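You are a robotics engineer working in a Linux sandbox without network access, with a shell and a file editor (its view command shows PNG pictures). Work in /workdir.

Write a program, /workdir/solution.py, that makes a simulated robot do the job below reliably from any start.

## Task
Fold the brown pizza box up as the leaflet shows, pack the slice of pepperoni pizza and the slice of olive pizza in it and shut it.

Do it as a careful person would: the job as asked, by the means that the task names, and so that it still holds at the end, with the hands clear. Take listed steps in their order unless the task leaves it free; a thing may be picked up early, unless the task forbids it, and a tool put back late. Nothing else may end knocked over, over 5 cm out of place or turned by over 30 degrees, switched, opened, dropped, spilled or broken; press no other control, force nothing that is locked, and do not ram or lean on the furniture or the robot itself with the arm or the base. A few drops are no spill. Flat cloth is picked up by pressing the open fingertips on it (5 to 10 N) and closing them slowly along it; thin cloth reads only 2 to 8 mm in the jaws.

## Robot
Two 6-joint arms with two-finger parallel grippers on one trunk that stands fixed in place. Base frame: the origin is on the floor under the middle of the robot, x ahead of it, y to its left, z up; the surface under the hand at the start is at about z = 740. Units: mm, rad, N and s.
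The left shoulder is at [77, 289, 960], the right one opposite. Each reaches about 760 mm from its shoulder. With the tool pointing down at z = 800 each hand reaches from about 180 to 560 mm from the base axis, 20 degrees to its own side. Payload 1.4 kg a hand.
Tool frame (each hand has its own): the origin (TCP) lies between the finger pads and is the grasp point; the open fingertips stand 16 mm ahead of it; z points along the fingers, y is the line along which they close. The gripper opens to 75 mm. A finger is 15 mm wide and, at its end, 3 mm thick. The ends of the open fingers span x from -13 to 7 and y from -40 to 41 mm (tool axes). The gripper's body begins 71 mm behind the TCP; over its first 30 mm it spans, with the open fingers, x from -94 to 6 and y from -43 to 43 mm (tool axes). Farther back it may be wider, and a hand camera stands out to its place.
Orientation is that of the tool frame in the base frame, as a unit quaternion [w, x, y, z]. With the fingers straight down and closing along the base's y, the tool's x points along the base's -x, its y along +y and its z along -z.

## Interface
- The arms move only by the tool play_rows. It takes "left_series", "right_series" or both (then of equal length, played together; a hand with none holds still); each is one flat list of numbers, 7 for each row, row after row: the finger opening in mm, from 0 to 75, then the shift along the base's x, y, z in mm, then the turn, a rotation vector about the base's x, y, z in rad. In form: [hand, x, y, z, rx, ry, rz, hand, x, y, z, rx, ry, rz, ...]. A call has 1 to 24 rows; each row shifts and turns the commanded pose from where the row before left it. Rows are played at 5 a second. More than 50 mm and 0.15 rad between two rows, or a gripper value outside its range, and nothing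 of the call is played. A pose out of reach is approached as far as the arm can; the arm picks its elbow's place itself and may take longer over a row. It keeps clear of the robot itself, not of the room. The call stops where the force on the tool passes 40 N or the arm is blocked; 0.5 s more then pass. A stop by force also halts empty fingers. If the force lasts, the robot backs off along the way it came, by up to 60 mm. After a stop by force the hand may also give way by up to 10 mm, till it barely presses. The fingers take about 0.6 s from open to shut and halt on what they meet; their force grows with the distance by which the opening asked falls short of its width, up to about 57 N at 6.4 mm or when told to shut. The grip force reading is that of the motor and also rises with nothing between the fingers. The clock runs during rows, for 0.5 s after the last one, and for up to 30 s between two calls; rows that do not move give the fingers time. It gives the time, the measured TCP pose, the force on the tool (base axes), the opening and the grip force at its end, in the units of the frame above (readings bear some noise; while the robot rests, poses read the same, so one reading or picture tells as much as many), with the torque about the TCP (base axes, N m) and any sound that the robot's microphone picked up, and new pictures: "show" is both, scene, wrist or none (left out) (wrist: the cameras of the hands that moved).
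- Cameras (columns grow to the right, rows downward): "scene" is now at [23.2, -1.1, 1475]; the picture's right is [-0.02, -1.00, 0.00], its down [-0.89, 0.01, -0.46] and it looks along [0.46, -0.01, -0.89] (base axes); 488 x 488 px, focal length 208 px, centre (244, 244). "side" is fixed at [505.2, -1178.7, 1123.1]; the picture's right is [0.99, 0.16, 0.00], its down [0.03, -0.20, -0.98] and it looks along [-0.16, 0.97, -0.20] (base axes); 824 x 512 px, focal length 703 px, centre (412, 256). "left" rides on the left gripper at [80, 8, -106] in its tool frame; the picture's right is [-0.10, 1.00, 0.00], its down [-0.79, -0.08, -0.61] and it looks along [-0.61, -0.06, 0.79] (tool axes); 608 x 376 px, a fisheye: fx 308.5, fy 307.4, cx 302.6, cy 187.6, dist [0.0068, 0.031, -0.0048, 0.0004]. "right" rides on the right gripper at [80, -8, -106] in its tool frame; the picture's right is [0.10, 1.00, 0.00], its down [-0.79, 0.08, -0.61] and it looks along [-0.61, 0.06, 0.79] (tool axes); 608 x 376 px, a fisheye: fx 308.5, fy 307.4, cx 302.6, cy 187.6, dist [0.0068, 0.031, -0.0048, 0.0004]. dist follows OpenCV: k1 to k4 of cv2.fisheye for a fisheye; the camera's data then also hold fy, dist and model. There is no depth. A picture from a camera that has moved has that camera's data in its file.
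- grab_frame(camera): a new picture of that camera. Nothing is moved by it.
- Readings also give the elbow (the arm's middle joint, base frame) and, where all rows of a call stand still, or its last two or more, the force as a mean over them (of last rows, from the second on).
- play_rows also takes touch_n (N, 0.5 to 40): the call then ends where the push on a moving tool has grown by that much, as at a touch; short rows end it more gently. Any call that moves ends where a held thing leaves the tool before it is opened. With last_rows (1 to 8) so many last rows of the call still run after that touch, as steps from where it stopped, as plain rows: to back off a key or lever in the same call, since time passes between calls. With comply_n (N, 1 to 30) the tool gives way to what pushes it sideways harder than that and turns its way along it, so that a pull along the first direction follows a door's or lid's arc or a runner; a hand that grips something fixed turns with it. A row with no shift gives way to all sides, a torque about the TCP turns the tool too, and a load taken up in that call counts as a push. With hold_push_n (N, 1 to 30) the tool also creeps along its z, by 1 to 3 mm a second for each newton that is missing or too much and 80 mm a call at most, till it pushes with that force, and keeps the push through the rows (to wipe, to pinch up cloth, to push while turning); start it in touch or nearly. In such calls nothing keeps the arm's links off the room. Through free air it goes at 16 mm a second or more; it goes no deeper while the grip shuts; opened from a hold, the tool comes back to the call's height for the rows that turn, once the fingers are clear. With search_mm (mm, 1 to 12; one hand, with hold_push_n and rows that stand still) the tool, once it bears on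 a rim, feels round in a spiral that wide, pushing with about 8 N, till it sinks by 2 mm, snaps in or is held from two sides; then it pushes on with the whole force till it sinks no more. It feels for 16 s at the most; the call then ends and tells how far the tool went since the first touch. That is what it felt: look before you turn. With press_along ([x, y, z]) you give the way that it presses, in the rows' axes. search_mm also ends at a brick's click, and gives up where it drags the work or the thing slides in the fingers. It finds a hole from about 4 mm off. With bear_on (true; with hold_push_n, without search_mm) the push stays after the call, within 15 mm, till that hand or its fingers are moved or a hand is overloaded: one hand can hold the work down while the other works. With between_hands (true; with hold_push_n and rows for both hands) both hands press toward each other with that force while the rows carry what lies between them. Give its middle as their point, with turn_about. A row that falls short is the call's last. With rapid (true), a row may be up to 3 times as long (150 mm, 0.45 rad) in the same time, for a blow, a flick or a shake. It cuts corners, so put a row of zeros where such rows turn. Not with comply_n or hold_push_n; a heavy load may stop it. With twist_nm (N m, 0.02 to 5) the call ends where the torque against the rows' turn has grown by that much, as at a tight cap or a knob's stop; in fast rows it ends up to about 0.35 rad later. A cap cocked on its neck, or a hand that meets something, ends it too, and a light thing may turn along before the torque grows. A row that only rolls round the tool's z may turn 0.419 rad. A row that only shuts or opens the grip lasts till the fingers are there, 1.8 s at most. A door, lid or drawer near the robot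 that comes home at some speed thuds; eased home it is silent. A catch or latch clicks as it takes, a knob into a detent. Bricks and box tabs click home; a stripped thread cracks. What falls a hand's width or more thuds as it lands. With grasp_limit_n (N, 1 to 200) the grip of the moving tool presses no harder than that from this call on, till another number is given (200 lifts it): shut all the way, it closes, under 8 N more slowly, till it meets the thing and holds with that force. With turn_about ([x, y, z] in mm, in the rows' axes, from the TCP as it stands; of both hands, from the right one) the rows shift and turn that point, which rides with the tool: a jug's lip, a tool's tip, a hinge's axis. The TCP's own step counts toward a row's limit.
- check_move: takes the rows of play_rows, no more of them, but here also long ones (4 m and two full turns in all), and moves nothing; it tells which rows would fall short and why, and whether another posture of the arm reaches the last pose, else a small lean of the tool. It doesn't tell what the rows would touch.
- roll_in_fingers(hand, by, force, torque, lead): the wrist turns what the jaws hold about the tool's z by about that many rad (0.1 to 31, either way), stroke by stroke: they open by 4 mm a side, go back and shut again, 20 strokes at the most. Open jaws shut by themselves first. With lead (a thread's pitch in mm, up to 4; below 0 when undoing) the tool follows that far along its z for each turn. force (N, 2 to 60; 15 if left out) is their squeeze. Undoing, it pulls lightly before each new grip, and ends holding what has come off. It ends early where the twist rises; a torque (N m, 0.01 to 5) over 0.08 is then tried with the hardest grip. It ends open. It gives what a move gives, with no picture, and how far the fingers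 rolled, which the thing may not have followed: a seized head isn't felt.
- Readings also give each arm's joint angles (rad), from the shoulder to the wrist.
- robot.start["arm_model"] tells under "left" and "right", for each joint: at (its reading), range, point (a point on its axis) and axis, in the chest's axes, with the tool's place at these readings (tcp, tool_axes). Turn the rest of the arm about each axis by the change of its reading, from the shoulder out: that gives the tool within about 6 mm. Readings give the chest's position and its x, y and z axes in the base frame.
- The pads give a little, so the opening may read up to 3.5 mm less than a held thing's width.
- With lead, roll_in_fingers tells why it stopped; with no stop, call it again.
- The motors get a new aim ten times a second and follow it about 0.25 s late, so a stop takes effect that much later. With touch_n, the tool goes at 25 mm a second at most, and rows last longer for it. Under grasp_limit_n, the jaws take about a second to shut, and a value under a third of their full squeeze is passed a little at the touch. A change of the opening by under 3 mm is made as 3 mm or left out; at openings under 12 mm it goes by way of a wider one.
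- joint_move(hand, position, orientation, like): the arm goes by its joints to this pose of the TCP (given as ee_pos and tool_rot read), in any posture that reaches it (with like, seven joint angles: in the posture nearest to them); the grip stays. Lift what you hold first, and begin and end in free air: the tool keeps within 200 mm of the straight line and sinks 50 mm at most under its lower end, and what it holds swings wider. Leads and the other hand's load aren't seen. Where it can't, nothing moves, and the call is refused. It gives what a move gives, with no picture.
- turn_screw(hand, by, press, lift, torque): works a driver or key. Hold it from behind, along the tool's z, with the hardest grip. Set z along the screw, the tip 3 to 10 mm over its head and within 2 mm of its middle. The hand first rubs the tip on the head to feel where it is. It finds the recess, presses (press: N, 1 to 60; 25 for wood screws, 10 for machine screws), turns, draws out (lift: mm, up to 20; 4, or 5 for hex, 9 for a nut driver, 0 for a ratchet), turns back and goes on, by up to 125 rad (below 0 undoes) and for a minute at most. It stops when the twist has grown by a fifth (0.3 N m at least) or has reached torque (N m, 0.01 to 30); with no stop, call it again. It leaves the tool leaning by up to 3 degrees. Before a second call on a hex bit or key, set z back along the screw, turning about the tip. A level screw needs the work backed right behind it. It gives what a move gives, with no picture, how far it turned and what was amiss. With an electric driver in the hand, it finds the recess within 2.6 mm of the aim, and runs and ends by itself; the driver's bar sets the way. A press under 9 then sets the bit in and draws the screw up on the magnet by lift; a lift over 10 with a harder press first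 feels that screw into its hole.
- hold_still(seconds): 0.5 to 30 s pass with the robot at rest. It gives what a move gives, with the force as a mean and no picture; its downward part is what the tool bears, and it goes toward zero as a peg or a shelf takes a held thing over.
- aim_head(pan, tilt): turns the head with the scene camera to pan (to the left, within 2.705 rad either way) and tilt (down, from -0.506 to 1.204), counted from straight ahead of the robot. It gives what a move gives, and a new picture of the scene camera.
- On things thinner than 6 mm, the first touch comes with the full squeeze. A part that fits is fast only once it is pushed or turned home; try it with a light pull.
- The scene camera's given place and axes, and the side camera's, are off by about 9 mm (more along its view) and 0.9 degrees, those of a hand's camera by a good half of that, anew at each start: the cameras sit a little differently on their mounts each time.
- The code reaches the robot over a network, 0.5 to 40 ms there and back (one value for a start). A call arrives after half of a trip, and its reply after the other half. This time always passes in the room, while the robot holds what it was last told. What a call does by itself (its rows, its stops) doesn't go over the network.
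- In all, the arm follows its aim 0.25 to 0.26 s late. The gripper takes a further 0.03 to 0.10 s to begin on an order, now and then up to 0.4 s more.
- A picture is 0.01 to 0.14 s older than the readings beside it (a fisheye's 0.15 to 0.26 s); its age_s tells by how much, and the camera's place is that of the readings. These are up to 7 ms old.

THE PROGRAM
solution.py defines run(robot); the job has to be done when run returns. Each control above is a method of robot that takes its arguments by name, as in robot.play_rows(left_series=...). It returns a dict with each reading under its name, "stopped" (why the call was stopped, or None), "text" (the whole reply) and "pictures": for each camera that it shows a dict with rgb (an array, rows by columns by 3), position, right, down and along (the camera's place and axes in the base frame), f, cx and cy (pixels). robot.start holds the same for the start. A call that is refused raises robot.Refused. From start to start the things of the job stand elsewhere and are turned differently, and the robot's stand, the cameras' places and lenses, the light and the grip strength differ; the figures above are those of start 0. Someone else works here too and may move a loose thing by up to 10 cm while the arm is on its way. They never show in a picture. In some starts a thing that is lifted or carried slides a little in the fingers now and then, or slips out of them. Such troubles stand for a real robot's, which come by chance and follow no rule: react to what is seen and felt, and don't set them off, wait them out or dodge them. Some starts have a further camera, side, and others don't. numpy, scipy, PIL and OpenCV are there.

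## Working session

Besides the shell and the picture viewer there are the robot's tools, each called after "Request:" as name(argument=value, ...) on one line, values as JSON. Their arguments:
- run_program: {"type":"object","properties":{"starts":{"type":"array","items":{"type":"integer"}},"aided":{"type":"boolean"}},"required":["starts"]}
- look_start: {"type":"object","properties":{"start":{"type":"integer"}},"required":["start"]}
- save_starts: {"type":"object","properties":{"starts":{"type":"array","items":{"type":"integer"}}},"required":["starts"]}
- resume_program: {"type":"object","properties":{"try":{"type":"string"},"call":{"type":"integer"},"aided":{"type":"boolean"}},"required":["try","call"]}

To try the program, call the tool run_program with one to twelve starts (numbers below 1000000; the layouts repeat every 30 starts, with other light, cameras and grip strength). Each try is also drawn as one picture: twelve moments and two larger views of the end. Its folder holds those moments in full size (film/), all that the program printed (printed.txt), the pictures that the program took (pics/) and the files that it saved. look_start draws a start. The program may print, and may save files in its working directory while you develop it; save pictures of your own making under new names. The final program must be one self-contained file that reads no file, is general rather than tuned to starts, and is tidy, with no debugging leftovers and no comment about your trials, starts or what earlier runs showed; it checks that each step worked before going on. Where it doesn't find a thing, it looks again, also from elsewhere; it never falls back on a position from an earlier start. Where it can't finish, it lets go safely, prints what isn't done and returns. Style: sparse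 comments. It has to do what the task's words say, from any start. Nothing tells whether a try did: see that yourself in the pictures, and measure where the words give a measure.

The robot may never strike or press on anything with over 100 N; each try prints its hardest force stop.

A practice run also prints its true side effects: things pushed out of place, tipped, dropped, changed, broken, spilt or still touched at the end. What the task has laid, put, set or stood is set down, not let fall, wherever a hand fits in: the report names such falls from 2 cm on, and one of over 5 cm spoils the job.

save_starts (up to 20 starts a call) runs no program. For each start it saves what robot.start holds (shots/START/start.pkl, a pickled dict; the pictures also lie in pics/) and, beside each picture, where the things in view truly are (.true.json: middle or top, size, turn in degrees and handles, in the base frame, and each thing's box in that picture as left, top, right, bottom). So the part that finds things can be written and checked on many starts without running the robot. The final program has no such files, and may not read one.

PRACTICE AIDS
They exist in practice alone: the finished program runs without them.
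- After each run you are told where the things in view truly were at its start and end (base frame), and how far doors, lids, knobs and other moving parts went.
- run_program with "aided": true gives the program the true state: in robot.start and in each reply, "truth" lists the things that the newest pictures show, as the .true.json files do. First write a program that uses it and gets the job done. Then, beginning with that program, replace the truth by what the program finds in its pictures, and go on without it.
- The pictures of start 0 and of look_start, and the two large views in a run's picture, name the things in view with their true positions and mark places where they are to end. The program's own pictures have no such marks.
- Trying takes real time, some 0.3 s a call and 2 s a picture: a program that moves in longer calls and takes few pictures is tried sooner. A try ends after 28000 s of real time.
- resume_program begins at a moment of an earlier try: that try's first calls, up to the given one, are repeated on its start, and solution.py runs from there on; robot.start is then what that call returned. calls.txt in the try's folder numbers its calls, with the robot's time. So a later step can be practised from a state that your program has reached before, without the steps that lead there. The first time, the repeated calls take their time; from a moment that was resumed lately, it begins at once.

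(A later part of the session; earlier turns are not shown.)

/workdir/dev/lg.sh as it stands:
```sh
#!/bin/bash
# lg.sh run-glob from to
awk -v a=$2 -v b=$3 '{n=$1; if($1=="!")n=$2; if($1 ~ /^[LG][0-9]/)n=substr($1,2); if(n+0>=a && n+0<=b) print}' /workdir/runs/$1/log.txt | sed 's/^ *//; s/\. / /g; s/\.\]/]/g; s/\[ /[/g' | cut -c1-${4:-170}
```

```bash
cd /workdir && cat src/d_rig.py && grep -n "class Server" -A62 src/e_moves.py
```

```text
def attitude(heading, lean=(0, 0), pitch=0):
    """The tool pointing down; the wrist goes over by lean, and back from its heading by pitch."""
    over = rot_exp(rad(vec(-lean[1], lean[0], 0)))
    return over @ turn(Z, rad(heading)) @ DOWN @ turn(Y, -rad(pitch))


def block(p, r, low, high):
    low, high = vec(*low), vec(*high)
    return p + r @ (low + high) / 2, r, (high - low) / 2


def gap(balls, radii, blocks):
    """The least distance between each stack of balls and some blocks."""
    least = np.full(balls.shape[:-2], 1e3)
    for centre, r, half in blocks:
        d = np.abs((balls - centre) @ r) - half
        far = norm(np.maximum(d, 0), axis=-1) + np.minimum(d.max(-1), 0) - radii
        least = np.minimum(least, far.min(-1))
    return least


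def gap_between(a, b):
    square = dot(a, a)[..., None] + dot(b, b)[..., None, :] - 2 * a @ b.swapaxes(-1, -2)
    return (np.sqrt(np.abs(square)) - Chain.RADII[:, None] - Chain.RADII).min((-1, -2))


def card_blocks(frames):
    return [block(p, r, PANELS[name][3].min(0) - 1.4 * Z, PANELS[name][3].max(0) + 1.4 * Z)
            for name, (p, r) in frames.items()]


TRUNK = [block(np.zeros(3), np.eye(3), (-165, -435, 793), (165, 435, 860)),
         block(np.zeros(3), np.eye(3), (-100, -350, 860), (105, 350, 1500))]
TOP = block(np.zeros(3), np.eye(3), (0, -1e3, 0), (1e3, 1e3, TABLE))
PARKED = vec(-0.7, 0.05, 1.75, 1.34, 1.57, -0.7)
FINGER = np.vstack([grid((8, -8), (-2, 5), [2]), grid((8, -52), (-2, 24), [-48]),
                    grid((8, -94), (-2, 36), [-68])])


class Rig:
    """Both arms and the cameras."""

    def __init__(self, robot):
        self.robot = robot
        self.left, self.right = Arm(robot.start, "left"), Arm(robot.start, "right")
        self.arms = {"left": self.left, "right": self.right}
        self.box = Tracker(self.arms)
        self.things, self.edge, self.clicks = [], (np.zeros(3), -X), 0
        self.random = np.random.default_rng(1)

    def other(self, arm):
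        return self.right if arm is self.left else self.left

    def room(self, arm, q):
        """How much more than the usual distance the arm keeps from everything."""
        other, true = self.other(arm), arm.balls(q)
        told = arm.chain.balls(q, arm.opening)
        return np.min([
            gap(told[..., :-6, :], Chain.RADII[:-6], TRUNK) - 22,
            gap_between(told, other.chain.balls(other.last_aim(), other.opening)) - 35,
            gap_between(true, other.balls(other.q_plan)) - 25,
            gap(true, Chain.RADII, [TOP, *self.things, *card_blocks(self.box.frames())]) - 30],
            axis=0)

    def route(self, arm, goal):
        """Plan a clear way to some joint angles."""
        start, share = arm.q_plan, np.linspace(0, 1, 16)[:, None]
        ends = np.minimum(self.room(arm, np.array([start, goal])) - 3, 0)
        allowed = np.r_[ends[0] * (1 - share[:, 0]), ends[1] * share[:, 0]]
        for spread in (0.1, 0.25, 0.5, 0.8):
            stray = self.random.normal(0, spread, (120, 6)) * self.random.random((120, 1)) ** 0.5
            stray[0] = 0
            via = np.clip((start + goal) / 2 + stray, arm.chain.low + 0.25, arm.chain.high - 0.25)
            ways = np.concatenate([start + (via - start)[:, None] * share,
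                                   via[:, None] + (goal - via)[:, None] * share], 1)
            clear = (self.room(arm, ways) >= allowed).all(1)
            if clear.any():
                best = via[np.where(clear, norm(stray, axis=1), np.inf).argmin()]
                for a, b in ((start, best), (best, goal)):
                    count = int(np.abs(b - a).max() / 0.1) + 1
                    for t in np.arange(1, count + 1) / count:
                        arm.add(a + (b - a) * t)
                return
        raise Failed(f"there is no clear way for the {arm.side} arm")

    def play(self, **options):
        while any(arm.rows for arm in self.arms.values()):
            moving = {arm: list(arm.rows) for arm in self.arms.values() if arm.rows}
            count = min(24, max(len(rows) for rows in moving.values()))
            series = {arm.side + "_series": arm.series(count) for arm in moving}
            try:
                reply = self.read(self.robot.play_rows(**series, **options))
            except self.robot.Refused as refusal:
                reply = {"stopped": str(refusal)}
            short = "".join(f"{key} {reply[key]}" for key in reply if "out of reach" in key)
            why = reply["stopped"] or short
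            if why:
                row = self.row_to_resume(why)
                for arm in self.arms.values():
                    rest = moving.get(arm, [])[row - 1:] or [(arm.q_told, arm.opening)]
                    self.take_up(arm, arm.q)
                    if arm.adrift and short and row:
                        self.take_up(arm, rest[0][0])
                    arm.resume(rest)
                if not row:
                    for arm in self.arms.values():
                        arm.forget_plan()
                    raise Failed(why)
        for arm in self.arms.values():
            if arm.adrift and not (arm.push.any() or arm.aside.any()):
                self.take_up(arm, arm.q_told)

    def row_to_resume(self, why):
        """The row from which a call can go on, or 0; a hand too near the robot steps aside."""
        loose = re.search(r"row (\d+).*held thing left", why)
        if loose and not (self.left.load or self.right.load):
            return int(loose[1])
        near = re.search(
            r"(left|right) hand out of reach.*?row (\d+): the arm would meet the (\w+)", why)
        if near and norm(self.arms[near[1]].aside) < 15:
            arm = self.arms[near[1]]
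            arm.aside = arm.aside + 6 * (arm.sign * Y if near[3] == "other" else X)
            return int(near[2])
        return 0

    def take_up(self, arm, q):
        """After a stop, tell the arm a pose outright, so that its aim is known again."""
        arm.q_told, arm.adrift = np.clip(q, arm.chain.low + 0.03, arm.chain.high - 0.03), True
        p, r = arm.told = arm.chain.pose(arm.q_told)
        with suppress(self.robot.Refused):
            self.read(self.robot.joint_move(
                hand=arm.side, position=(p - TIP * r[:, 2]).tolist(),
                like=np.insert(arm.q, 2, 0).tolist(),
                orientation=np.roll(Rotation.from_matrix(r).as_quat(), 1).tolist()))
            arm.adrift = False

    def read(self, reply):
        for arm in self.arms.values():
            arm.read(reply)
        self.clicks += str(reply.get("heard")).count("click")
        return reply

    def settle(self, arm, within=1.5):
        self.play()
        for _ in range(3):
            if norm(arm.lag()) < within:
                break
            arm.trim()
            arm.wait(1)
            self.play()

    def insist(self, *arms):
        """Push a little harder where the card holds the fingers back."""
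        self.play()
        for _ in range(2):
            if max(norm(arm.lag()) for arm in arms) < 3:
                break
            for arm in arms:
                force = np.clip(arm.push[:3] + arm.lag() * vec(0.17, 0.17, 0.35), -7, 7)
                arm.line(push=np.r_[force, arm.push[3:]])
                arm.wait(1)
            self.play()

    def clench(self, arm, force=200):
        """Shut the fingers till they meet something or each other."""
        for _ in range(8):
            before = arm.width
            arm.grip(0, 4)
            self.play(grasp_limit_n=force)
            if arm.width < 3.5 or abs(arm.width - before) < 1:
                break

    def nip(self, arm, force=2.4):
        """Shut the fingers on something soft, in one unbroken call."""
        arm.grip(0, 16)
        self.play(grasp_limit_n=force)

    def move(self, arm, pose, place=None, **pace):
        pose = pose.at(self.box.place if place is None else place)
        arm.line(pose.p, pose.r, pose.opening, pose.push, **pace)

    def travel(self, arm, goal, **options):
        self.route(arm, goal)
        self.play(**options)
        if arm.aside.any():
            arm.aside = np.zeros(3)
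            arm.wait(1)
            self.play()

    def visit(self, arm, pose, place=None):
        pose = pose.at(self.box.place if place is None else place)
        goal, room = arm.solve(pose.p, pose.r)
        if room < -0.25:
            raise Failed(f"a pose is out of the {arm.side} arm's reach")
        arm.push, arm.opening = np.zeros(6), pose.opening
        self.play()
        self.travel(arm, goal, grasp_limit_n=200)

    def park(self, arm):
        if np.abs(arm.q_plan - PARKED).max() > 0.02:
            arm.push = np.zeros(6)
            self.travel(arm, PARKED)

    def picture(self, camera):
        """A new picture, in which the robot's own parts are marked."""
        view = self.box.aim(View(self.robot.grab_frame(camera=camera)["pictures"][camera], camera))
        around = unit(grid(*[(-1, 0, 1)] * 3))
        rows, cols = view.free.shape
        pixels = np.stack(np.meshgrid(np.arange(2, cols, 4), np.arange(2, rows, 4)), -1)
        beside = [(np.abs(view.ground(pixels, z)[..., :2]) > TRUNK[0][2][:2] + 8).any(-1)
                  for z in (793, 820)]
        view.free = cv2.resize(np.all(beside, 0).astype("u1"), (cols, rows))
        for arm in self.arms.values():
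            p, r = arm.pose()
            for side in (1, -1):
                view.paint(view.free, p + (FINGER + arm.width / 2 * Y) * vec(1, side, 1) @ r.T, 0)
            view.paint(view.free, p + grid((8, -45, -96), (-68, 0, 68), (-68, -90)) @ r.T, 0)
            if arm.side != camera:
                balls = arm.balls(arm.q)[:, None] + around * (Chain.RADII[:, None, None] + 4)
                upper = arm.chain.frames(arm.q)[2][1:3, None] + 48 * around
                hand = balls[8:13], balls[12:15], balls[[12, 15, 16, 17]]
                for part in (*hand, balls[17:23], upper):
                    view.paint(view.free, part.reshape(-1, 3), 0)
        return view
351:class Server:
352-    """Takes a slice by its cut sides, next to its centre of weight, and lays it in the box."""
353-
354-    OVER_WALLS, OVER_SLICES = 69, 46
355-
356-    def __init__(self, flip, pitch, lean, lie=None, berth=None, cost=0):
357-        self.grip, self.lie, self.berth = (flip, pitch, lean), lie, berth
358-        self.r = attitude(flip - 90, (lean, 0), pitch)
359-        low = 3 + 5 * abs(np.sin(rad(pitch))) + 18 * abs(np.sin(rad(lean)))
360-        self.p = vec(0, 5 + pitch / 6 if flip else 11 - pitch / 6, low - CARD / 2)
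361-        self.cost = cost or pitch ** 2 / 100 + max(0, 8 - pitch) / 6 + lean ** 2 / 14 + flip / 120
362-
363-    @classmethod
364-    def ways(cls, lie):
365-        return [cls(*way, lie) for way in grid((0, 180), range(-16, 41, 8), range(-12, 13, 4))]
366-
367-    def pose(self, floor, opening, place=(0, 0, 0), tilt=LEVEL):
368-        """In the frame in which the slice has that place."""
369-        spin = turn(Z, place[2]) @ tilt
370-        return Pose(vec(*place[:2], floor) + spin @ self.p, spin @ self.r, opening)
371-
372-    def over(self, lie, height, opening):
373-        return self.pose(lie.floor + height, opening, tilt=lie.shape)
374-
375-    def hover(self, lie):
376-        pose = self.over(lie, 12, 70)
377-        return pose.off(-55 * pose.r[:, 2])
378-
379-    def entry(self):
380-        """A place nearer to the middle of the box, well clear of its walls."""
381-        return self.berth * vec(0.5, 0.5, 1)
382-
383-    def slip(self, by):
384-        self.p, self.r = (self.p - by * vec(1, 1, 0)) @ turn(Z, by[2]), turn(Z, -by[2]) @ self.r
385-
386-    def keys(self):
387-        if self.lie:
388-            return [self.hover(self.lie), self.over(self.lie, 0, 70), self.pose(75, 70)]
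389-        return [self.pose(CARD, 56, self.berth), self.pose(85, 56, self.berth),
390-                self.pose(self.OVER_SLICES, 56, self.entry())]
391-
392-
393-class Raker:
394-    """The parted fingertips draw a far slice nearer, along -x."""
395-
396-    def __init__(self, start, end, lean, cost):
397-        self.start, self.end, self.r, self.cost = start, end, attitude(0, lean), cost
398-
399-    @classmethod
400-    def ways(cls, edge, pull):
401-        return [cls(edge + gap, edge + 7 - pull, size * turn(Z, rad(angle))[:2, 0], size / 4 - gap)
402-                for gap, size, angle in grid((22, 26, 30), range(9, 52, 3), range(150, 211, 15))]
403-
404-    def pose(self, x, height=0):
405-        return Pose(vec(x, 0, BOARD[2] + 2 + np.abs(self.r[2, :2]) @ vec(6, 12) + height),
406-                    self.r, 24)
407-
408-    def keys(self):
409-        return [self.pose(x, height) for x in (self.start, self.end) for height in (0, 52)]
410-
411-
412-class Dragger:
413-    """The open fingertips press on the flat blank and slide it."""
```

```bash
cd /workdir && dev/lg.sh 121_start254 643 652 | cut -c1-220; echo; dev/lg.sh 119_start247 630 643 | cut -c1-220; echo;  grep -h "held thing left" runs/11[79]_start*/log.txt runs/121_start*/log.txt | grep FAILED | cut -c1-160
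```

```text
G643 olive 0.90 of1 floor 12 tilt 0 moved [0.2 0.4 0.2] err [-1   4.4 -0.8] 12.0 0
644 take:2618 r[20 -341 17] lag[0 0.5 -0.6] w63.8 g0.2 F[-0 1 1] |  345 166 741 5.0 0
645 nip:1251 r[22 -341 16] lag[-1.5 0.5 -1.1] w49.4 g1.3 F[0 -0 3] |  345 166 741 5.0 0
646 nip:1251 r[20 -341 20] lag[-0.2 0.6 0 ] w46.7 g2.3 F[-0 0 -1] |  345 166 741 5.0 0
! 647 stopped in row 5 (right hand): the held thing left the tool; the commanded pose is now the measured one
647 check_hold:2577 r[21 -341 38] lag[-0.9 0.4 -1.7] w36.5 g0.0 F[0 -1 -1] |  345 166 741 5.0 0
! 649 FAILED stopped in row 5 (right hand): the held thing left pack:2549 serve:2591 take:2630 check_hold:2577 play:2906 play:1183
650 nip:1251 r[21 -341 39] lag[0 0 0] w0.0 g43.9 F[-0 -0 -0] |  345 166 741 5.0 0
651 let_go:2781 r[15 -343 116] lag[-2 -0.4 -3.6] w0.0 g43.6 F[0 -1 -1] |  345 166 741 5.0 0
652 travel:1259 r[-168 -640 235] lag[1.5 1 -3 ] w0.0 g44.2 F[-0 1 -0] |  345 166 741 5.0 0

G630 olive 0.90 of1 floor 12 tilt 0 moved [-0.6  0.1 -0.3] err [-0.9  0.9 -1.6] 12.0 0
631 take:2600 r[31 -297 17] lag[-0.5 -0.1 -1.5] w66.6 g0.1 F[-0 -0 1] |  379 49 741 2.0 0
632 nip:1236 r[30 -297 13] lag[0.2 -0.1 -0.4] w45.6 g2.9 F[-0 0 2] |  379 49 741 2.0 0
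633 nip:1236 r[27 -298 18] lag[3.7 0.5 1.3] w45.6 g3.0 F[-0 -0 -2] |  379 49 741 2.0 0
634 check_hold:2559 r[28 -298 35] lag[2.5 0.3 0.8] w45.6 g2.8 F[-0 -1 -2] |  379 49 741 2.0 0 H33/0
635 sight:2544 r[28 -298 35] lag[2.8 0.4 0.8] w45.6 g2.8 F[0 -0 -1] |  379 49 741 2.0 0 H33/0
G636 olive 0.88 of2 floor 33 tilt 0 moved [-0.5  0.9 -0.1] err [0.5  2.5 -0.5] 33.0 0
! 638 stopped in row 6 (right hand): the held thing left the tool; the commanded pose is now the measured one
638 ferry:2619 r[25 -286 74] lag[-4.4 49.8 -1.4] w26.9 g0.0 F[2 -1 1] |  379 49 741 2.0 0
! 640 FAILED stopped in row 6 (right hand): the held thing left pack:2531 serve:2579 ferry:2924 ferry:2619 play:2888 play:1172
641 nip:1236 r[25 -286 74] lag[0 0 0] w0.0 g0.0 F[-0 -0 0] |  379 49 741 2.0 0
642 travel:1244 r[-165 -537 230] lag[1.9 2.7 -0.4] w0.0 g0.0 F[-1 -0 -2] |  379 49 741 2.0 0
643 travel:1244 l[-2 13 130] lag[2.1 5.5 0.7] w75.0 g0.0 F[-1 1 0] |  379 49 741 2.0 0

! 601 FAILED stopped in row 8 (right hand): the held thing left pack:2468 serve:2500 visit:1245 travel:1232 play:2804 play:1160
! 589 FAILED stopped in row 5 (right hand): the held thing left pack:2468 serve:2500 visit:1244 play:2804 play:1160
! 671 FAILED stopped in row 5 (right hand): the held thing left pack:2468 serve:2499 take:2535 check_hold:2483 play:2804 play:1160
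! 730 FAILED stopped in row 8 (right hand): the held thing left pack:2468 serve:2500 visit:1245 travel:1232 play:2804 play:1160
! 565 FAILED stopped in row 4 (right hand): the held thing left pack:2468 serve:2499 take:2535 check_hold:2483 play:2804 play:1160
! 676 FAILED stopped in row 5 (right hand): the held thing left let_go:2675 lay:2842 lay:2541 settle:1192 play:2804 play:1160
! 718 FAILED stopped in row 5 (right hand): the held thing left pack:2468 serve:2500 visit:1244 play:2804 play:1160
! 759 FAILED stopped in row 5 (right hand): the held thing left pack:2468 serve:2500 visit:1244 play:2804 play:1160
! 805 FAILED stopped in row 2 (right hand): the held thing left pack:2468 serve:2501 look:1935 glance:1930 box_picture:1920 still_picture:1915 play:2804 play:11
! 640 FAILED stopped in row 6 (right hand): the held thing left pack:2531 serve:2579 ferry:2924 ferry:2619 play:2888 play:1172
! 962 FAILED stopped in row 4 (right hand): the held thing left pack:2531 serve:2579 ferry:2924 ferry:2619 play:2888 play:1172
! 679 FAILED stopped in row 5 (right hand): the held thing left pack:2549 serve:2591 take:2630 check_hold:2577 play:2906 play:1183
! 711 FAILED stopped in row 5 (right hand): the held thing left pack:2549 serve:2591 take:2630 check_hold:2577 play:2906 play:1183
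! 745 FAILED stopped in row 4 (right hand): the held thing left pack:2549 serve:2597 ferry:2942 ferry:2637 play:2906 play:1183
! 649 FAILED stopped in row 5 (right hand): the held thing left pack:2549 serve:2591 take:2630 check_hold:2577 play:2906 play:1183
```

```bash
cd /workdir && cat dev/harness.py | head -220; cat dev/mk.sh; ls exp | tr '\n' ' '
```

```text
import pickle,time,os,builtins,traceback
from scipy.optimize import least_squares
np.set_printoptions(precision=1,suppress=True,linewidth=200)
def print(*a,**k):
    with open('log.txt','a') as f: builtins.print(*a,file=f)
TN={'front':'front wall','top':'wall top','inner':'inner wall','back':'back wall','lid':'lid','flap':'lid flap'}
for _s,_n in((1,'right'),(-1,'left')):
    TN.update({('side',_s):_n+' side',('front ear',_s):_n+' front ear',('back ear',_s):_n+' back ear',('wing',_s):_n+' lid wing'})
def short(n): return n if isinstance(n,str) else ''.join(w[0] for w in n[0].split())+('+' if n[1]>0 else '-')
class Abort(Exception): pass
class Spy:
    KNOWN=('stopped','text','clock','truth','pictures','taken','chest','head pan','left_','right_','left joints allow','right joints allow','stops so far')
    def __init__(s,robot,n=0):
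        s.r=robot;s.start=robot.start;s.Refused=robot.Refused;s.n=n;s.A={};s.job=None;s.played=None,n;s.note(robot.start)
    def note(s,r):
        s.clock=r.get('clock',0);s.last=r;s.T={t['name']:t for t in r.get('truth',[])}
        s.live={h:s.T['brown pizza box '+TN[h]]['now'] for h in HINGES if 'brown pizza box '+TN[h] in s.T}
        ch={h:v for h,v in s.live.items() if abs(v-s.A.get(h,0))>1.5};s.A.update(ch);return ch
    def place(s):
        b=s.T.get('brown pizza box')
        if not b: return None
        a=[(np.array(s.T['brown pizza box '+TN[h]]['pivot'][:2]),PANELS[h][1][:2]) for h in('front','back',('side',1),('side',-1)) if h in s.live]+[(np.array(b['centre'][:2]),np.zeros(2))]
        return least_squares(lambda x:np.r_[np.concatenate([x[:2]+turn(Z,x[2])[:2,:2]@q-p for p,q in a]),deg(x[2])-b['yaw']],[*b['centre'][:2],rad(b['yaw'])]).x
    def __getattr__(s,name):
        f=getattr(s.r,name)
        def g(**kw):
            try: r=f(**kw)
            except s.Refused as e:
                print('! refused',name,e);raise
            s.n+=1;ch=s.note(r)
            if name=='play_rows': s.played=r,s.n
            if r.get('stopped'): print(f'! {s.n}',r['stopped'][:110])
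            for k in r:
                if not k.startswith(s.KNOWN): print(f'! {s.n}',k,str(r[k])[:120])
            if name=='play_rows' and s.job:
                st=[x for x in traceback.extract_stack()[:-1] if x.name not in('play','slice_picture','settle','visit','look','glance','viewpoint','insist','still_picture','box_picture')][-1];b=s.T.get('brown pizza box',{});B=turn(Z,s.job.box.x[2]);o=''
                for a in s.job.arms.values():
                    a.read(r)
                    if a.side+'_series' in kw: o+=f" {a.side[0]}{np.round((a.pose()[0]-vec(*s.job.box.x[:2],741.4))@B)} lag{a.lag()@B} w{a.width} g{r.get(a.side+'_grip_force')} F{np.round(vec(*r.get(a.side+'_mean force',r[a.side+'_force']))@B)}"
                print(f'    {s.n} {st.name}:{st.lineno}{re.sub(r"  +"," ",o)} |',' '.join(f'{short(h)}={v:.0f}' for h,v in ch.items()) if st.name not in('seat_tabs',) else ' '.join(f'{s.live.get(h,-1):.1f}' for h in(*FRONT,*SIDES,*FRONT_EARS))+' tab%.2f/%.2f'%tuple(sum(l*upward(a,-1) for l,a in zip((48.2,6.8,49.2),np.cumsum([s.live.get(h,0) for h in FRONT])))[1:]),*map(int,b.get('centre',[])),b.get('yaw'),b.get('tilt'),*[f"H{t['centre'][2]-749:.0f}/{t['tilt']}" for k,t in s.T.items() if 'slice' in k and t['centre'][2]>770])
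            if STRICT and ('held thing' not in (r.get('stopped') or 'held thing') or any('out of reach' in k for k in r)): raise Abort('stop')
            return r
        return g
class Dev(Job):
    offset=None
    def play(s,**k):
        while FINE and traceback.extract_stack()[-2].name==FINE and any(len(a.rows)>2 for a in s.arms.values()):
            rest={a:a.rows[2:] for a in s.arms.values()}
            for a in rest: del a.rows[2:]
            super().play(**k)
            for a in rest: a.rows=rest[a]
        super().play(**k)
        if FAILAT and s.robot.n>=FAILAT[0]:
            del FAILAT[0]
            for a in s.arms.values(): s.take_up(a,a.q);a.forget_plan()
            raise Failed('injected')
    def picture(s,camera):
        v=super().picture(camera);r=s.robot;os.makedirs('v',exist_ok=True);pic=dict(r.last['pictures'][camera]);cv2.imwrite(f'v/{r.n:04d}_{camera}.jpg',pic.pop('rgb')[...,::-1],[1,97,cv2.IMWRITE_JPEG_SAMPLING_FACTOR,0x111111])
        v.rec=dict(n=r.n,cam=camera,pic=pic,x=s.box.x.copy(),cov=s.box.cov.astype('f8'),arms={k:(a.q,a.drift,a.width) for k,a in s.arms.items()},live=r.live,A=dict(r.A),place=r.place(),offset=s.offset,board=s.board,T={k:t for k,t in r.T.items() if 'pizza box ' not in k or 'leaflet' in k},by=[x.name for x in traceback.extract_stack()[-7:-1] if x.name not in('glance','still_picture')],hinges=None)
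        pickle.dump(v.rec,open(f'v/{r.n:04d}.pkl','wb'));return v
    def track(s,view,hinges=(),held=False):
        view.rec.update(hinges=hinges,held=held,fixed=set(s.box.fixed));pickle.dump(view.rec,open(f'v/{view.rec["n"]:04d}.pkl','wb'))
        w=s.box.locate(view,hinges,held);ok=w>0.3;r=s.robot;o=f'  L{r.n} {view.name[0]} {"ok" if ok else "NO"}{w:.2f}';t=r.place();bad=False
        if t is not None and s.offset is not None:
            e=(s.box.place-t-s.offset)*vec(1,1,57.3);o+=f' e{e}'
            if np.abs(e*vec(1,1,2)).max()>7:
                bad=True
                if RESCUE: s.box.adopt(np.r_[t+s.offset,s.box.folds,view.rec['x'][17:]],s.box.cov)
        for h,v in r.live.items():
            d=s.box.angle(h)-v
            if h in hinges or abs(d)>4: o+=f' {short(h)}={v:.0f}{d:+.0f}'
            if abs(d)>4:
                bad|=abs(d)>9
                if RESCUE: s.box.expect(h,v,1.5)
        print(o,'BAD' if bad else '');return ok or RESCUE
    def outcome(s,arm):
        hoped=s.outcomes[0];real=s.box.recognise;r=s.robot
        def spied(view,states,h):
            view.rec.update(states=states,fixed=set(s.box.fixed));pickle.dump(view.rec,open(f'v/{view.rec["n"]:04d}.pkl','wb'))
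            st=real(view,states,h);t=r.place()
            print(f'  L{r.n} recognise',None if st is None else states.index(st),'' if t is None or s.offset is None else (s.box.place-t-s.offset)*vec(1,1,57.3),*[f'{short(h)}={s.box.angle(h):.0f}/{r.A.get(h,0):.0f}' for h in hoped]);return st
        s.box.recognise=spied
        try: return super().outcome(arm)
        finally: del s.box.recognise
    def seat_tabs(s,arm,way):
        s.extra=(arm.side,vars(way));save(s,7.5);super().seat_tabs(arm,way)
    def ferry(s,arm,way,end):
        super().ferry(arm,way,end)
        if DROP:
            d=DROP.pop(0)
            if d is not None:
                P=[]
                for q,_ in arm.rows:
                    p,r=arm.pose(q);P.append(p-r@way.r.T@(way.p-SLICE_WEIGHT))
                P=np.array(P)*vec(1,1,0)
                far=(np.abs((P-s.board)@turn(Z,s.board[2]))-BOARD)[:,:2].max(1) if d[0]=='b' else 88-np.abs((P-s.box.place)@turn(Z,s.box.place[2]))[:,:2].max(1)
                k=int(np.argmax(far>d[1]));t=np.clip((d[1]-far[k-1])/(far[k]-far[k-1]),0,1) if k else 1
                q=arm.rows[k-1][0]*(1-t)+arm.rows[k][0]*t;arm.rows=arm.rows[:k]+[(q,0)];s.play();load=arm.load;arm.load=None;arm.forget_plan();arm.grip(arm.width+9);s.play();arm.load=load;arm.grip(0,15);s.play()
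                print('  DROPPED',d,[(k,t['centre'],t['yaw'],t['tilt']) for k,t in s.robot.T.items() if 'slice' in k]);raise Failed('test drop')
        if FINE=='cross':
            while arm.rows:
                rest=arm.rows[2:];del arm.rows[2:];Job.play(s);arm.rows=rest
                print('  X',[(t['centre'][2]-749,t['tilt']) for k,t in s.robot.T.items() if 'slice' in k and t['centre'][2]>775])
    def true_slice(s,kind):
        t=s.robot.T.get(f'slice of {kind} pizza')
        if kind==UPTURNED: t=next((dict(t,yaw=t['yaw']+180) for k,t in s.robot.T.items() if 'slice' in k and t['tilt']>150),None)
        if t is None or s.offset is None: return None
        p=vec(*t['centre'][:2],0)-vec(*s.origin[:2],0);return vec(*(turn(Z,s.offset[2])@p)[:2]+s.origin[:2]+s.offset[:2],rad(t['yaw'])+s.offset[2])
    def survey(s):
        ok=super().survey();print('  survey',ok);r=s.robot;t=r.place()
        if t is not None: s.origin=t;s.offset=s.box.place-t;print('  offset',s.offset*vec(1,1,57.3))
        print('  box',s.box.place*vec(1,1,57.3),'board',s.board*vec(1,1,57.3),'leaflet',s.things[0][0],'edge',s.edge[0][0].round(),s.edge[1]);return ok
    def prepare(s,*a,**k):
        t=time.process_time();o=super().prepare(*a,**k);n=len(o)//2
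        print('  plan',s.box.place*vec(1,1,57.3),*[f'{x.side[0]}:{type(w).__name__}'+','.join(f'{k[:3]}{np.round(v)}' for k,v in vars(w).items() if k in('offset','flip','pitch','along','lean','heading','twist','grip','berth','cost')) for x,w in zip(o[:n],o[n:])],f'{time.process_time()-t:.0f}s');return o
    def carry(s,arm,way,path):
        print('  carry',arm.side[0],getattr(way,'wall','drag'),path[0]*vec(1,1,57.3),path[-1]*vec(1,1,57.3));super().carry(arm,way,path)
    def report(s,e):
        s.planner.caution=0 if isinstance(e,OutOfReach) else min(s.planner.caution+5,12)
        print('!',s.robot.n,'FAILED',str(e)[:50],*[f'{x.name}:{x.lineno}' for x in traceback.extract_tb(e.__traceback__)][1:])
        if STRICT: raise Abort('failed')
    def check_surroundings(s,views):
        old=s.board,s.leaflet;super().check_surroundings(views)
        for n,a,b in zip(('board','leaflet'),old,(s.board,s.leaflet)):
            if a is not None and a is not b: print('!',s.robot.n,'MOVED',n,a,b)
def flat(o): return {k:({a:tuple(b) for a,b in v.items()} if k=='slices' else v) for k,v in vars(o).items() if k not in('robot','arms','left','right','box','chain','planner')}
uid=time.time()
def save(job,i):
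    spy=job.robot;r,n=spy.played;name=f'ck{i}' if i%1==0 else f'ck{i}_{spy.n}'
    pickle.dump((tuple(r['left_joint angles'])+tuple(r['right_joint angles'])+(r['clock'],),uid,name),open(name+'.key','wb'))
    pickle.dump((n,i,dict(spy.start,pictures={k:dict(p,rgb=p['rgb'][:2,:2]) for k,p in spy.start['pictures'].items()}),spy.A,[flat(o) for o in(job,job.left,job.right,job.box)]),open(name+'.pkl','wb'))
def run(robot):
    spy=Spy(robot);first=0;key=tuple(robot.start['left_joint angles'])+tuple(robot.start['right_joint angles'])+(robot.start['clock'],)
    if robot.start['clock']>1:
        import glob
        C=[pickle.load(open(f,'rb')) for f in glob.glob('/workdir/runs/*/ck*.key')];_,run_,k=min((np.abs(np.array(c[0])-key).sum(),c[1],c[2]) for c in C)
        f=[f for f in glob.glob('/workdir/runs/*/ck*.key') if pickle.load(open(f,'rb'))[1:]==(run_,k)][0]
        if 'FROM' in globals(): f='/workdir/runs/%s.key'%FROM[2]
        spy.n,first,spy.start,spy.A,D=pickle.load(open(f[:-3]+'pkl','rb'));job=Dev(spy);print('RESUMED',f)
        for o,d in zip((job,job.left,job.right,job.box),D): vars(o).update(d)
        job.things=[leaflet_block(job.leaflet),*board_blocks(job.board)]
        if 'FROM' in globals():
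            rec=pickle.load(open('/workdir/runs/%s/v/%04d.pkl'%FROM[:2],'rb'));job.box.adopt(rec['x'],rec['cov']);spy.n=FROM[1];spy.A=rec['A'];vars(job).update(FROM[3])
            for a in job.arms.values(): a.read(robot.start);a.opening=a.width;job.take_up(a,a.q);a.forget_plan()
    else: job=Dev(spy)
    real2=gauge_slice
    def spied2(view,kind,lies,extent=96):
        l,m=real2(view,kind,lies,extent);t=job.true_slice(kind);T=spy.T.get(f'slice of {kind} pizza',{});p=l.place
        view.rec.update(gauge=(kind,[tuple(v) for v in lies]));pickle.dump(view.rec,open(f'v/{view.rec["n"]:04d}.pkl','wb'))
        print(f'  {"SG"[extent<90]}{spy.n}',kind,f'{m:.2f} of{len(lies)} floor {l.floor:.0f} tilt {deg(np.arccos(min(1,l.shape[2,2]))):.0f}',*(('moved',within(lies[0].place,p)*vec(1,1,57.3)) if extent<90 else (p*vec(1,1,57.3),)),'err',None if t is None else vec(*(p-t)[:2],deg(wrap(p[2]-t[2]))),T.get('centre',[0,0,749])[2]-749,T.get('tilt'));return l,m
    globals()['gauge_slice']=spied2
    spy.job=job
    try:
        if 'exp' in globals(): return exp(job)
        for i,step in enumerate(job.steps()):
            if i<first: continue
            if i>=LAST: break
            if i>first:
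                save(job,i)
            print(f'STEP {i} call {spy.played[1]} {spy.clock:.0f}s cpu{time.process_time():.0f}',step[0])
            if not job.achieve(*step[1:]): raise Failed(step[0])
        job.finish()
        print('END done',spy.n,spy.clock)
    except Exception as e:
        print('END',spy.n,repr(e),[f'{x.name}:{x.lineno}' for x in traceback.extract_tb(e.__traceback__)][1:])
        if not STRICT: job.finish()
    spy.grab_frame(camera='scene');print('FINAL',' '.join(f'{short(h)}={v:.0f}' for h,v in {**spy.A,**spy.live}.items()))
#!/bin/bash
# usage: mk.sh 'STRICT=1;RESCUE=1;LAST=99'
cd /workdir; { echo "import os;os.environ['OPENBLAS_NUM_THREADS']='1'"; for f in src/[a-y]_*.py dev/harness.py; do cat $f; echo; echo; done; echo "STRICT=1;RESCUE=1;LAST=99;FINE=0;FAILAT=[];DROP=[];$1"; } > solution.py; python3 -c "import solution"
e1.py e10.py e11.py e12.py e13.py e14.py e15.py e16.py e17.py e18.py e19.py e2.py e20.py e21.py e22.py e23.py e24.py e25.py e26.py e27.py e28.py e29.py e3.py e30.py e31.py e32.py e33.py e34.py e35.py e36.py e37.py e38.py e39.py e4.py e5.py e6.py e7.py e8.py e9.py f1.py f2.py f3.py f4.py f5.py f6.py f7.py n1.py n2.py n3.py n4.py n5.py p1.py qc.py s1.py w1.py w2.py w3.py w4.py 
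```

```bash
cd /workdir && for r in 064 067 069 081 092 095 104 117 119 121; do for d in runs/${r}_start*; do [ -f $d/log.txt ] || continue; awk -v n=$(basename $d) '/STEP 14/{f=1} /STEP 15/{f=0} f&&/FAILED/&&/held thing|slipped|hangs loose|has moved/{sub(/^! [0-9]+ FAILED /,""); gsub(/:[0-9]+/,""); gsub(/stopped in /,""); gsub(/\(right hand\): the held thing left/,"OUT"); gsub(/ play/,""); gsub(/pack serve /,""); o=o" | "substr($0,1,44)} f{s=1} END{if(s) print n, o}' $d/log.txt; done; done | cut -c1-260; for d in runs/093_start*; do echo $(basename $d) $(grep -i "held\|slice" $d/printed.txt | cut -c1-50 | tr '\n' '|'); done
```

```text
064_start15 
064_start21 
064_start22 
067_start0  | row 10 (right hand): the held thing lef visi
067_start16 
067_start27 
067_start3 
067_start4 
067_start5 
067_start6  | row 7 OUT pack serve | row 7 OUT pack serve
069_start60  | the slice has moved take check_hold sight | the slice has moved take check_hold sight | the slice has moved take check_hold sight | the slice has moved take check_hold sight
069_start65  | the slice has moved take check_hold sight | the slice has moved take check_hold sight | the slice has moved take check_hold sight | the slice has moved take check_hold sight
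069_start66  | the slice has moved take check_hold sight | the slice has moved take check_hold sight | row 21 (right hand): the held thing lef visi
069_start76  | the slice has moved take check_hold sight | the slice has moved take check_hold sight | the slice has moved take check_hold sight | the slice has moved take check_hold sight | the slice has moved take check_hold sight | the slice has moved take 
069_start78  | the slice has moved take check_hold sight | the slice has moved take check_hold sight | the slice has moved take check_hold sight | the slice has moved take check_hold sight | the slice has moved take check_hold sight | the slice has moved take 
081_start100 
081_start101 
081_start102 
081_start103 
081_start104  | the slice has moved take sight
081_start106 
081_start107 
081_start108 
081_start109 
081_start91 
081_start97 
081_start99  | row 16 (right hand): the held thing lef visi | row 5 OUT visit
092_start110 
092_start111 
092_start112 
092_start113 
092_start114 
092_start115 
092_start116  | row 8 OUT visit travel
092_start117  | row 4 OUT visit travel
092_start118 
092_start119 
092_start129 
092_start131 
095_start212  | row 15 (right hand): the held thing lef visi
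095_start213 
095_start216 
095_start219  | row 10 (right hand): the held thing lef visi
095_start220 
104_start223  | the slice has moved take sight
104_start226 
104_start227 
104_start229 
104_start230 
104_start231 
104_start232  | the slice has moved take sight
117_start212  | row 8 OUT visit travel
117_start215  | row 5 OUT visit | row 5 OUT take check_hold | the slice hangs loose take check_hold
117_start219  | the slice hangs loose take check_hold | row 8 OUT visit travel
117_start223 
117_start226  | the slice hangs loose take check_hold
117_start228  | the slice hangs loose take check_hold
117_start234 
117_start235  | row 12 (right hand): the held thing lef visi
117_start236  | row 4 OUT take check_hold
117_start237 
117_start238  | row 5 OUT let_go lay lay settle | row 5 OUT visit | row 5 OUT visit | row 2 OUT look glance box_picture still_pict
117_start239 
119_start240 
119_start241 
119_start242 
119_start243 
119_start244 
119_start245 
119_start246 
119_start247  | row 6 OUT ferry ferry
119_start248  | the slice hangs loose take check_hold | the box has moved look | the slice has moved take check_hold sight | the slice has moved take sight | row 4 OUT ferry ferry
119_start249 
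119_start250  | the slice has moved take sight
119_start251 
121_start252 
121_start253  | the slice hangs loose take check_hold | the slice hangs loose take check_hold | row 5 OUT take check_hold | row 5 OUT take check_hold | row 4 OUT ferry ferry
121_start254  | row 5 OUT take check_hold
121_start255 
121_start256 
121_start257  | the slice has moved take check_hold sight
121_start258 
121_start259 
121_start260 
121_start261 
121_start262 
121_start263 
093_start210
093_start211
093_start212
093_start213
093_start214
093_start215 Not done: raise the lid's wings; raise the lid's f|
093_start216 Trouble: stopped in row 1 (right hand): the held t|
093_start217
093_start218
093_start219 Not done: raise the lid's wings; raise the lid's f|
093_start220
093_start221
```

```bash
cd /workdir; cat exp/n5.py; ls -d runs/11[1-6]_* runs/12[0-3]_* | tr '\n' ' '; tail -30 $(ls -d runs/114_* | head -1)/log.txt | cut -c1-200; head -3 $(ls -d runs/114_* | head -1)/log.txt
```

```text
def exp(job):
    job.achieve(4,job.survey)
    places=job.find_slices()
    for kind in places:
        arm,way,place=at_slice(job,kind,places);g=way.grip;o=''
        job.move(arm,way.pose(50,65),place,step=10)
        for i in range(N):
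          try:
            way=Server(*g);job.take(arm,way,kind,place);job.play();place=arm.load[1];a=f' {arm.width:.0f}/{job.robot.last[arm.side+"_grip_force"]:.1f}'
            for d in (-60,60): arm.shift(vec(0,d,0),step=30)
            job.play();t=job.robot.T.get(f'slice of {kind} pizza',{});o+=a+f't{t.get("tilt")}'
            job.lay(arm,way,place);job.play(grasp_limit_n=200)
          except Failed as e:
            o+=' FAIL';job.let_go();places[kind]=place;arm,way,place=at_slice(job,kind,places);job.move(arm,way.pose(50,65),place,step=10)
        print('T',kind[0],g,o)
runs/111_start223 runs/112_start223 runs/112_start232 runs/113_start111 runs/113_start223 runs/113_start227 runs/113_start230 runs/114_start223 runs/114_start227 runs/115_start215 runs/115_start223 runs/115_start227 runs/115_start232 runs/116_start211 runs/116_start220 runs/116_start229 runs/116_start233 runs/120_start251 runs/121_start252 runs/121_start253 runs/121_start254 runs/121_start255 runs/121_start256 runs/121_start257 runs/121_start258 runs/121_start259 runs/121_start260 runs/121_start261 runs/121_start262 runs/121_start263 runs/122_start256 runs/123_start256 V o 0 1.3 0.0 16 43.8 1.0 1 43.8 1.1 0.922
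    355 exp:2940 r[-177. -250. 16.] lag[-0.1 -0.1 -1.8] w64.8 g0.0 F[ 0. 0. -0.] |  407 174 741 21.0 0
    356 exp:2942 r[-176. -250. 33.] lag[-0.4 0.4 -0.3] w64.8 g0.1 F[-1. 0. -0.] |  407 174 741 21.0 0
    357 sight:2478 r[-177. -250. 33.] lag[ 0.9 0.7 -0.4] w64.8 g0.0 F[ 0. 0. -1.] |  407 174 741 21.0 0
  G358 olive 0.88 sq0.99 floor 12 moved [ 0.5 -0.5 -0.4] err [-1.9  0.5 -0.9] 12.0 0
T o f0 free 0.979
    360 exp:2946 r[-176. -250. 17.] lag[ 0.2 0.4 -1.2] w64.8 g0.2 F[ 0. -1. 1.] |  407 174 741 21.0 0
    361 exp:2948 r[-176. -249. 17.] lag[ 0.2 0. -0.9] w61.8 g0.1 F[-0. -0. 0.] |  407 174 741 21.0 0
    362 clench:1218 r[-177. -249. 16.] lag[ 1.4 0.2 -0.1] w39.2 g15.5 F[-0. 0. 1.] |  407 174 741 21.0 0
    363 clench:1218 r[-177. -250. 16.] lag[ 1.3 0.5 -0.1] w39.2 g6.1 F[ 0. -0. 1.] |  407 174 741 21.0 0
    364 exp:2952 r[-177. -250. 16.] lag[ 1.3 0.5 -0.1] w39.2 g5.2 F[-0. -0. 1.] |  407 174 741 21.0 0
V o 0 4 0.0 0 39.2 6.1 2 39.2 5.2 0.842
    366 exp:2940 r[-177. -249. 16.] lag[ 1.4 0.2 -0.1] w65.2 g0.1 F[-0. 0. 1.] |  407 174 741 21.0 0
    367 exp:2948 r[-176. -249. 16.] lag[ 0.9 0.1 -0.1] w61.2 g0.2 F[ 0. -0. 1.] |  407 174 741 21.0 0
    368 exp:2949 r[-176. -249. 16.] lag[ 0.9 0.1 -0.1] w43.6 g1.3 F[-1. -0. 1.] |  407 174 741 21.0 0
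    369 exp:2952 r[-176. -249. 16.] lag[ 0.9 0.1 -0.1] w43.6 g1.5 F[-0. -0. 1.] |  407 174 741 21.0 0
V o 0 2 0.0 16 43.6 1.3 1 43.6 1.5 0.930
    371 exp:2940 r[-176. -249. 16.] lag[ 0.9 0.1 -0.1] w64.8 g0.0 F[-0. -0. 1.] |  407 174 741 21.0 0
    372 exp:2948 r[-176. -249. 16.] lag[ 0.9 0.1 -0.1] w59.6 g0.0 F[-1. -0. 0.] |  407 174 741 21.0 0
    373 exp:2949 r[-176. -249. 16.] lag[ 0.9 0.1 -0.1] w45.0 g1.0 F[-1. -0. 1.] |  407 174 741 21.0 0
    374 exp:2952 r[-176. -249. 16.] lag[ 0.9 0.1 -0.1] w45.0 g1.1 F[-1. -0. 1.] |  407 174 741 21.0 0
V o 0 1.3 0.0 16 45.0 1.0 1 45.0 1.1 0.952
    376 exp:2940 r[-176. -249. 16.] lag[ 0.9 0.1 -0.1] w65.0 g0.0 F[-0. -0. 1.] |  407 174 741 21.0 0
    377 exp:2948 r[-176. -249. 16.] lag[ 0.9 0.1 -0.1] w59.0 g0.0 F[-1. -1. 1.] |  407 174 741 21.0 0
! 378 stopped in row 8 (right hand): the held thing left the tool; the commanded pose is now the measured one
    378 exp:2949 r[-177. -249. 17.] lag[ 1. -0. -0.5] w40.2 g0.1 F[-1. -0. 1.] |  407 174 741 21.0 0
    381 exp:2949 l[-52. 344. 231.] lag[5.4 1.1 1. ] w75.0 g0.0 F[ 0. 0. -0.] r[-177. -249. 16.] lag[ 1.2 -0.1 0.2] w40.6 g2.2 F[ 0. -0. 2.] |  407 174 741 21.0 0
    382 exp:2952 r[-177. -249. 16.] lag[ 1.2 -0.1 0.2] w40.6 g2.3 F[ 0. -0. 3.] |  407 174 741 21.0 0
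V o 0 4 40.5 16 40.6 2.2 4 40.6 2.3 0.849
    384 exp:2954 r[-175. -249. 91.] lag[-0.4 0.2 0.9] w64.6 g0.0 F[ 0. -1. -1.] |  407 174 741 21.0 0
    1 travel:1237 l[233. 482. 228.] lag[1.9 1. 0.9] w75.0 g0.0 F[1. 1. 1.] |  407 174 741 21.0 0
    2 travel:1237 r[ 235. -483. 227.] lag[ 0.6 -0.7 1.2] w75.0 g0.1 F[ 2. -2. 0.] |  407 174 741 21.0 0
    4 travel:1237 l[-28. 256. 190.] lag[1.9 0.9 0.7] w75.0 g0.0 F[0. 0. 0.] |  407 174 741 21.0 0
```

```bash
cd /workdir && for d in runs/121_start* runs/119_start* runs/117_start*; do awk -v n=$(basename $d) '/STEP 14/{f=1} /STEP 15/{f=0} f&&/ nip:| check_hold:/&&/^    [0-9]/{match($0,/w[0-9.]+ g[0-9.]+/); o=o" "substr($2,1,1)substr($0,RSTART+1,RLENGTH-1)} f&&/FAILED/{o=o" F"} END{gsub(/ g/,"/",o); print n, o}' $d/log.txt; done | cut -c1-330
```

```text
121_start252  n35.8/6.0 n35.8/6.5 c35.8/6.6 n42.7/3.4 n42.7/2.5 c42.7/3.0
121_start253  n47.9/1.1 n37.7/3.2 c37.7/3.4 n51.4/1.5 n44.9/5.5 c44.9/6.3 F n44.9/5.9 n47.6/2.3 n47.7/2.5 c47.6/2.5 F n47.6/2.5 n50.1/1.5 n50.0/1.3 c39.2/0.0 F n0.6/0.0 n49.6/1.3 n49.6/1.3 c36.3/0.1 F n1.0/0.0 n49.1/1.6 n49.1/1.9 c49.1/1.7 F n0.0/0.0 n47.0/4.5 n47.0/4.5 c47.0/4.4
121_start254  n40.7/1.9 n40.7/1.3 c40.7/1.5 n49.4/1.3 n46.7/2.3 c36.5/0.0 F n0.0/43.9 n46.0/4.2 n46.0/4.5 c46.0/3.9
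121_start255  n47.2/1.2 n47.2/2.7 c47.2/2.3 n40.4/4.3 n40.4/3.9 c40.4/4.1
121_start256  n43.4/4.2 n43.4/5.0 c43.4/4.2 n41.6/1.4 n41.6/1.7 c41.6/0.6
121_start257  n41.9/1.5 n37.6/5.1 c37.7/4.5 n50.8/0.6 n49.9/1.5 c46.5/3.1 F n46.5/3.2 n47.5/2.1 n47.5/2.1 c47.5/2.3
121_start258  n43.2/1.5 n43.2/1.8 c43.2/1.7 n45.0/1.5 n45.0/1.9 c45.0/1.5
121_start259  n41.8/4.7 n41.8/4.8 c41.8/4.7 n47.0/2.9 n47.0/2.6 c47.0/2.3
121_start260  n41.4/2.6 n41.4/2.6 c41.4/2.1 n41.5/4.6 n41.6/5.0 c41.6/5.1
121_start261  n42.4/1.4 n42.4/1.4 c42.4/1.5 n44.5/2.3 n44.5/2.4 c44.5/2.3
121_start262  n37.1/6.2 n37.8/5.6 c37.8/5.9 n42.2/6.2 n42.6/6.0 c42.9/5.3
121_start263  n44.3/2.3 n44.3/2.9 c44.3/2.6 n41.0/5.1 n41.0/4.9 c41.0/4.7
119_start240  n40.6/4.8 n40.6/5.0 c40.6/4.2 n43.9/4.0 n43.9/4.2 c43.9/5.1
119_start241  n42.7/2.8 n42.6/3.1 c42.6/2.7 n43.3/5.0 n43.3/4.7 c43.3/4.6
119_start242  n45.0/5.0 n45.0/4.7 c45.0/5.0 n37.1/3.8 n37.1/3.8 c37.1/3.8
119_start243  n40.6/1.9 n40.6/2.0 c40.6/2.0 n48.3/1.8 n44.5/5.8 c44.5/5.9
119_start244  n38.9/6.4 n38.9/6.0 c38.9/6.1 n45.4/5.0 n45.4/5.0 c45.4/4.8
119_start245  n40.1/2.9 n40.1/3.2 c40.1/3.0 n48.2/3.5 n48.2/3.6 c48.2/3.3
119_start246  n42.3/5.1 n42.3/5.2 c42.3/5.1 n47.9/3.9 n47.9/3.9 c47.9/3.2
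119_start247  n40.1/2.7 n40.1/2.3 c40.1/2.5 n45.6/2.9 n45.6/3.0 c45.6/2.8 F n0.0/0.0 n47.6/1.6 n38.9/6.9 c39.3/6.3
119_start248  n39.1/1.9 n35.7/5.0 c35.7/5.7 F n35.7/5.3 n38.6/3.6 n38.6/3.1 c38.6/2.7 F n38.6/3.4 n39.5/3.1 n39.5/3.2 c39.5/2.8 F n39.5/2.8 n32.3/6.6 n32.3/7.2 c32.3/6.3 F n32.3/6.7 n38.6/2.6 n35.0/3.1 c35.0/2.6 F n34.8/2.5 F n42.2/3.0 n39.5/3.2 c39.3/2.4 F n0.0/13.1 n40.3/4.3 n40.3/3.6 c40.3/3.0 n35.3/6.0 n35.3/6.0 c35.3/5.6
119_start249  n42.6/2.3 n38.6/6.6 c38.6/6.3 n48.1/2.9 n48.1/3.1 c48.1/3.8
119_start250  F n39.1/6.0 n39.1/6.0 c39.1/6.0 n40.3/7.1 n40.3/8.3 c40.7/7.6
119_start251  n39.2/5.5 n39.2/6.0 c39.2/5.5 n44.1/5.1 n44.1/5.5 c44.1/5.2
117_start212  n48.0/3.7 n48.0/3.7 c48.0/3.9 F n0.0/2.6 n45.6/2.6 n42.1/4.8 c42.1/5.1 n34.7/7.2 n35.1/6.6 c35.1/6.8
117_start215  n34.6/7.0 n34.8/7.5 c34.8/7.6 F n0.0/11.5 n34.9/3.0 n34.9/2.9 c34.9/3.5 n48.4/2.3 n48.4/2.1 c31.4/0.0 F n0.0/24.6 n48.6/2.2 n48.6/2.3 c48.5/1.9 F n48.5/2.2 n44.7/4.7 n44.7/4.8 c44.7/4.7
117_start219  n36.4/5.6 n36.4/5.3 c36.4/5.3 n48.3/2.4 n48.3/2.8 c48.3/3.1 F n48.3/2.8 n44.5/6.0 n44.5/5.9 c44.5/7.0 F n0.0/14.0
117_start223  n38.4/6.2 n38.4/6.4 c38.4/6.6 n44.0/4.3 n44.0/4.4 c44.0/4.7
117_start226  n44.9/3.4 n44.9/2.9 c44.9/3.1 n42.2/1.5 n38.8/4.1 n44.9/0.1 c38.4/2.4 F n38.4/2.4 n39.8/3.4 n39.8/2.8 c39.8/2.6
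117_start228  n40.1/4.7 n40.3/4.9 c40.3/5.0 n45.4/2.4 n41.6/2.4 c41.6/2.6 F n41.6/2.4 n42.6/5.5 n42.6/5.1 c42.6/4.9
117_start234  n41.9/2.4 n41.9/3.4 c41.9/3.0 n45.1/3.7 n45.1/4.8 c45.1/4.4
117_start235  n40.5/2.7 n40.5/2.7 c40.5/2.6 F n0.0/0.2 n38.4/4.8 n38.4/4.5 c38.4/4.5 n45.6/4.9 n45.6/5.0 c45.6/4.6
117_start236  n45.3/1.5 n41.4/2.0 c24.9/0.0 F n0.0/33.6 n35.7/7.8 n39.0/2.6 c39.0/2.5 n41.1/5.4 n41.1/4.9 c41.1/5.4
117_start237  n38.6/5.6 n38.6/5.4 c38.6/5.7 n41.5/2.9 n41.5/2.9 c41.5/3.0
117_start238  n42.8/3.7 n42.7/2.9 c42.7/2.4 F n42.7/2.4 F n0.4/0.0 n45.5/3.6 n45.5/3.4 c45.5/3.9 F n0.0/45.6 n48.8/3.0 n48.8/3.6 c48.8/3.7 F n0.0/6.3 n42.3/3.1 n42.1/2.0 c42.1/1.8 F n0.0/18.2 n40.9/3.8 n40.9/4.0 c40.9/4.2 n49.5/1.9 n43.9/7.6 c43.9/8.1
117_start239  n36.3/7.0 n36.6/6.8 c36.6/7.0 n47.4/4.3 n47.4/4.5 c47.4/4.4
```

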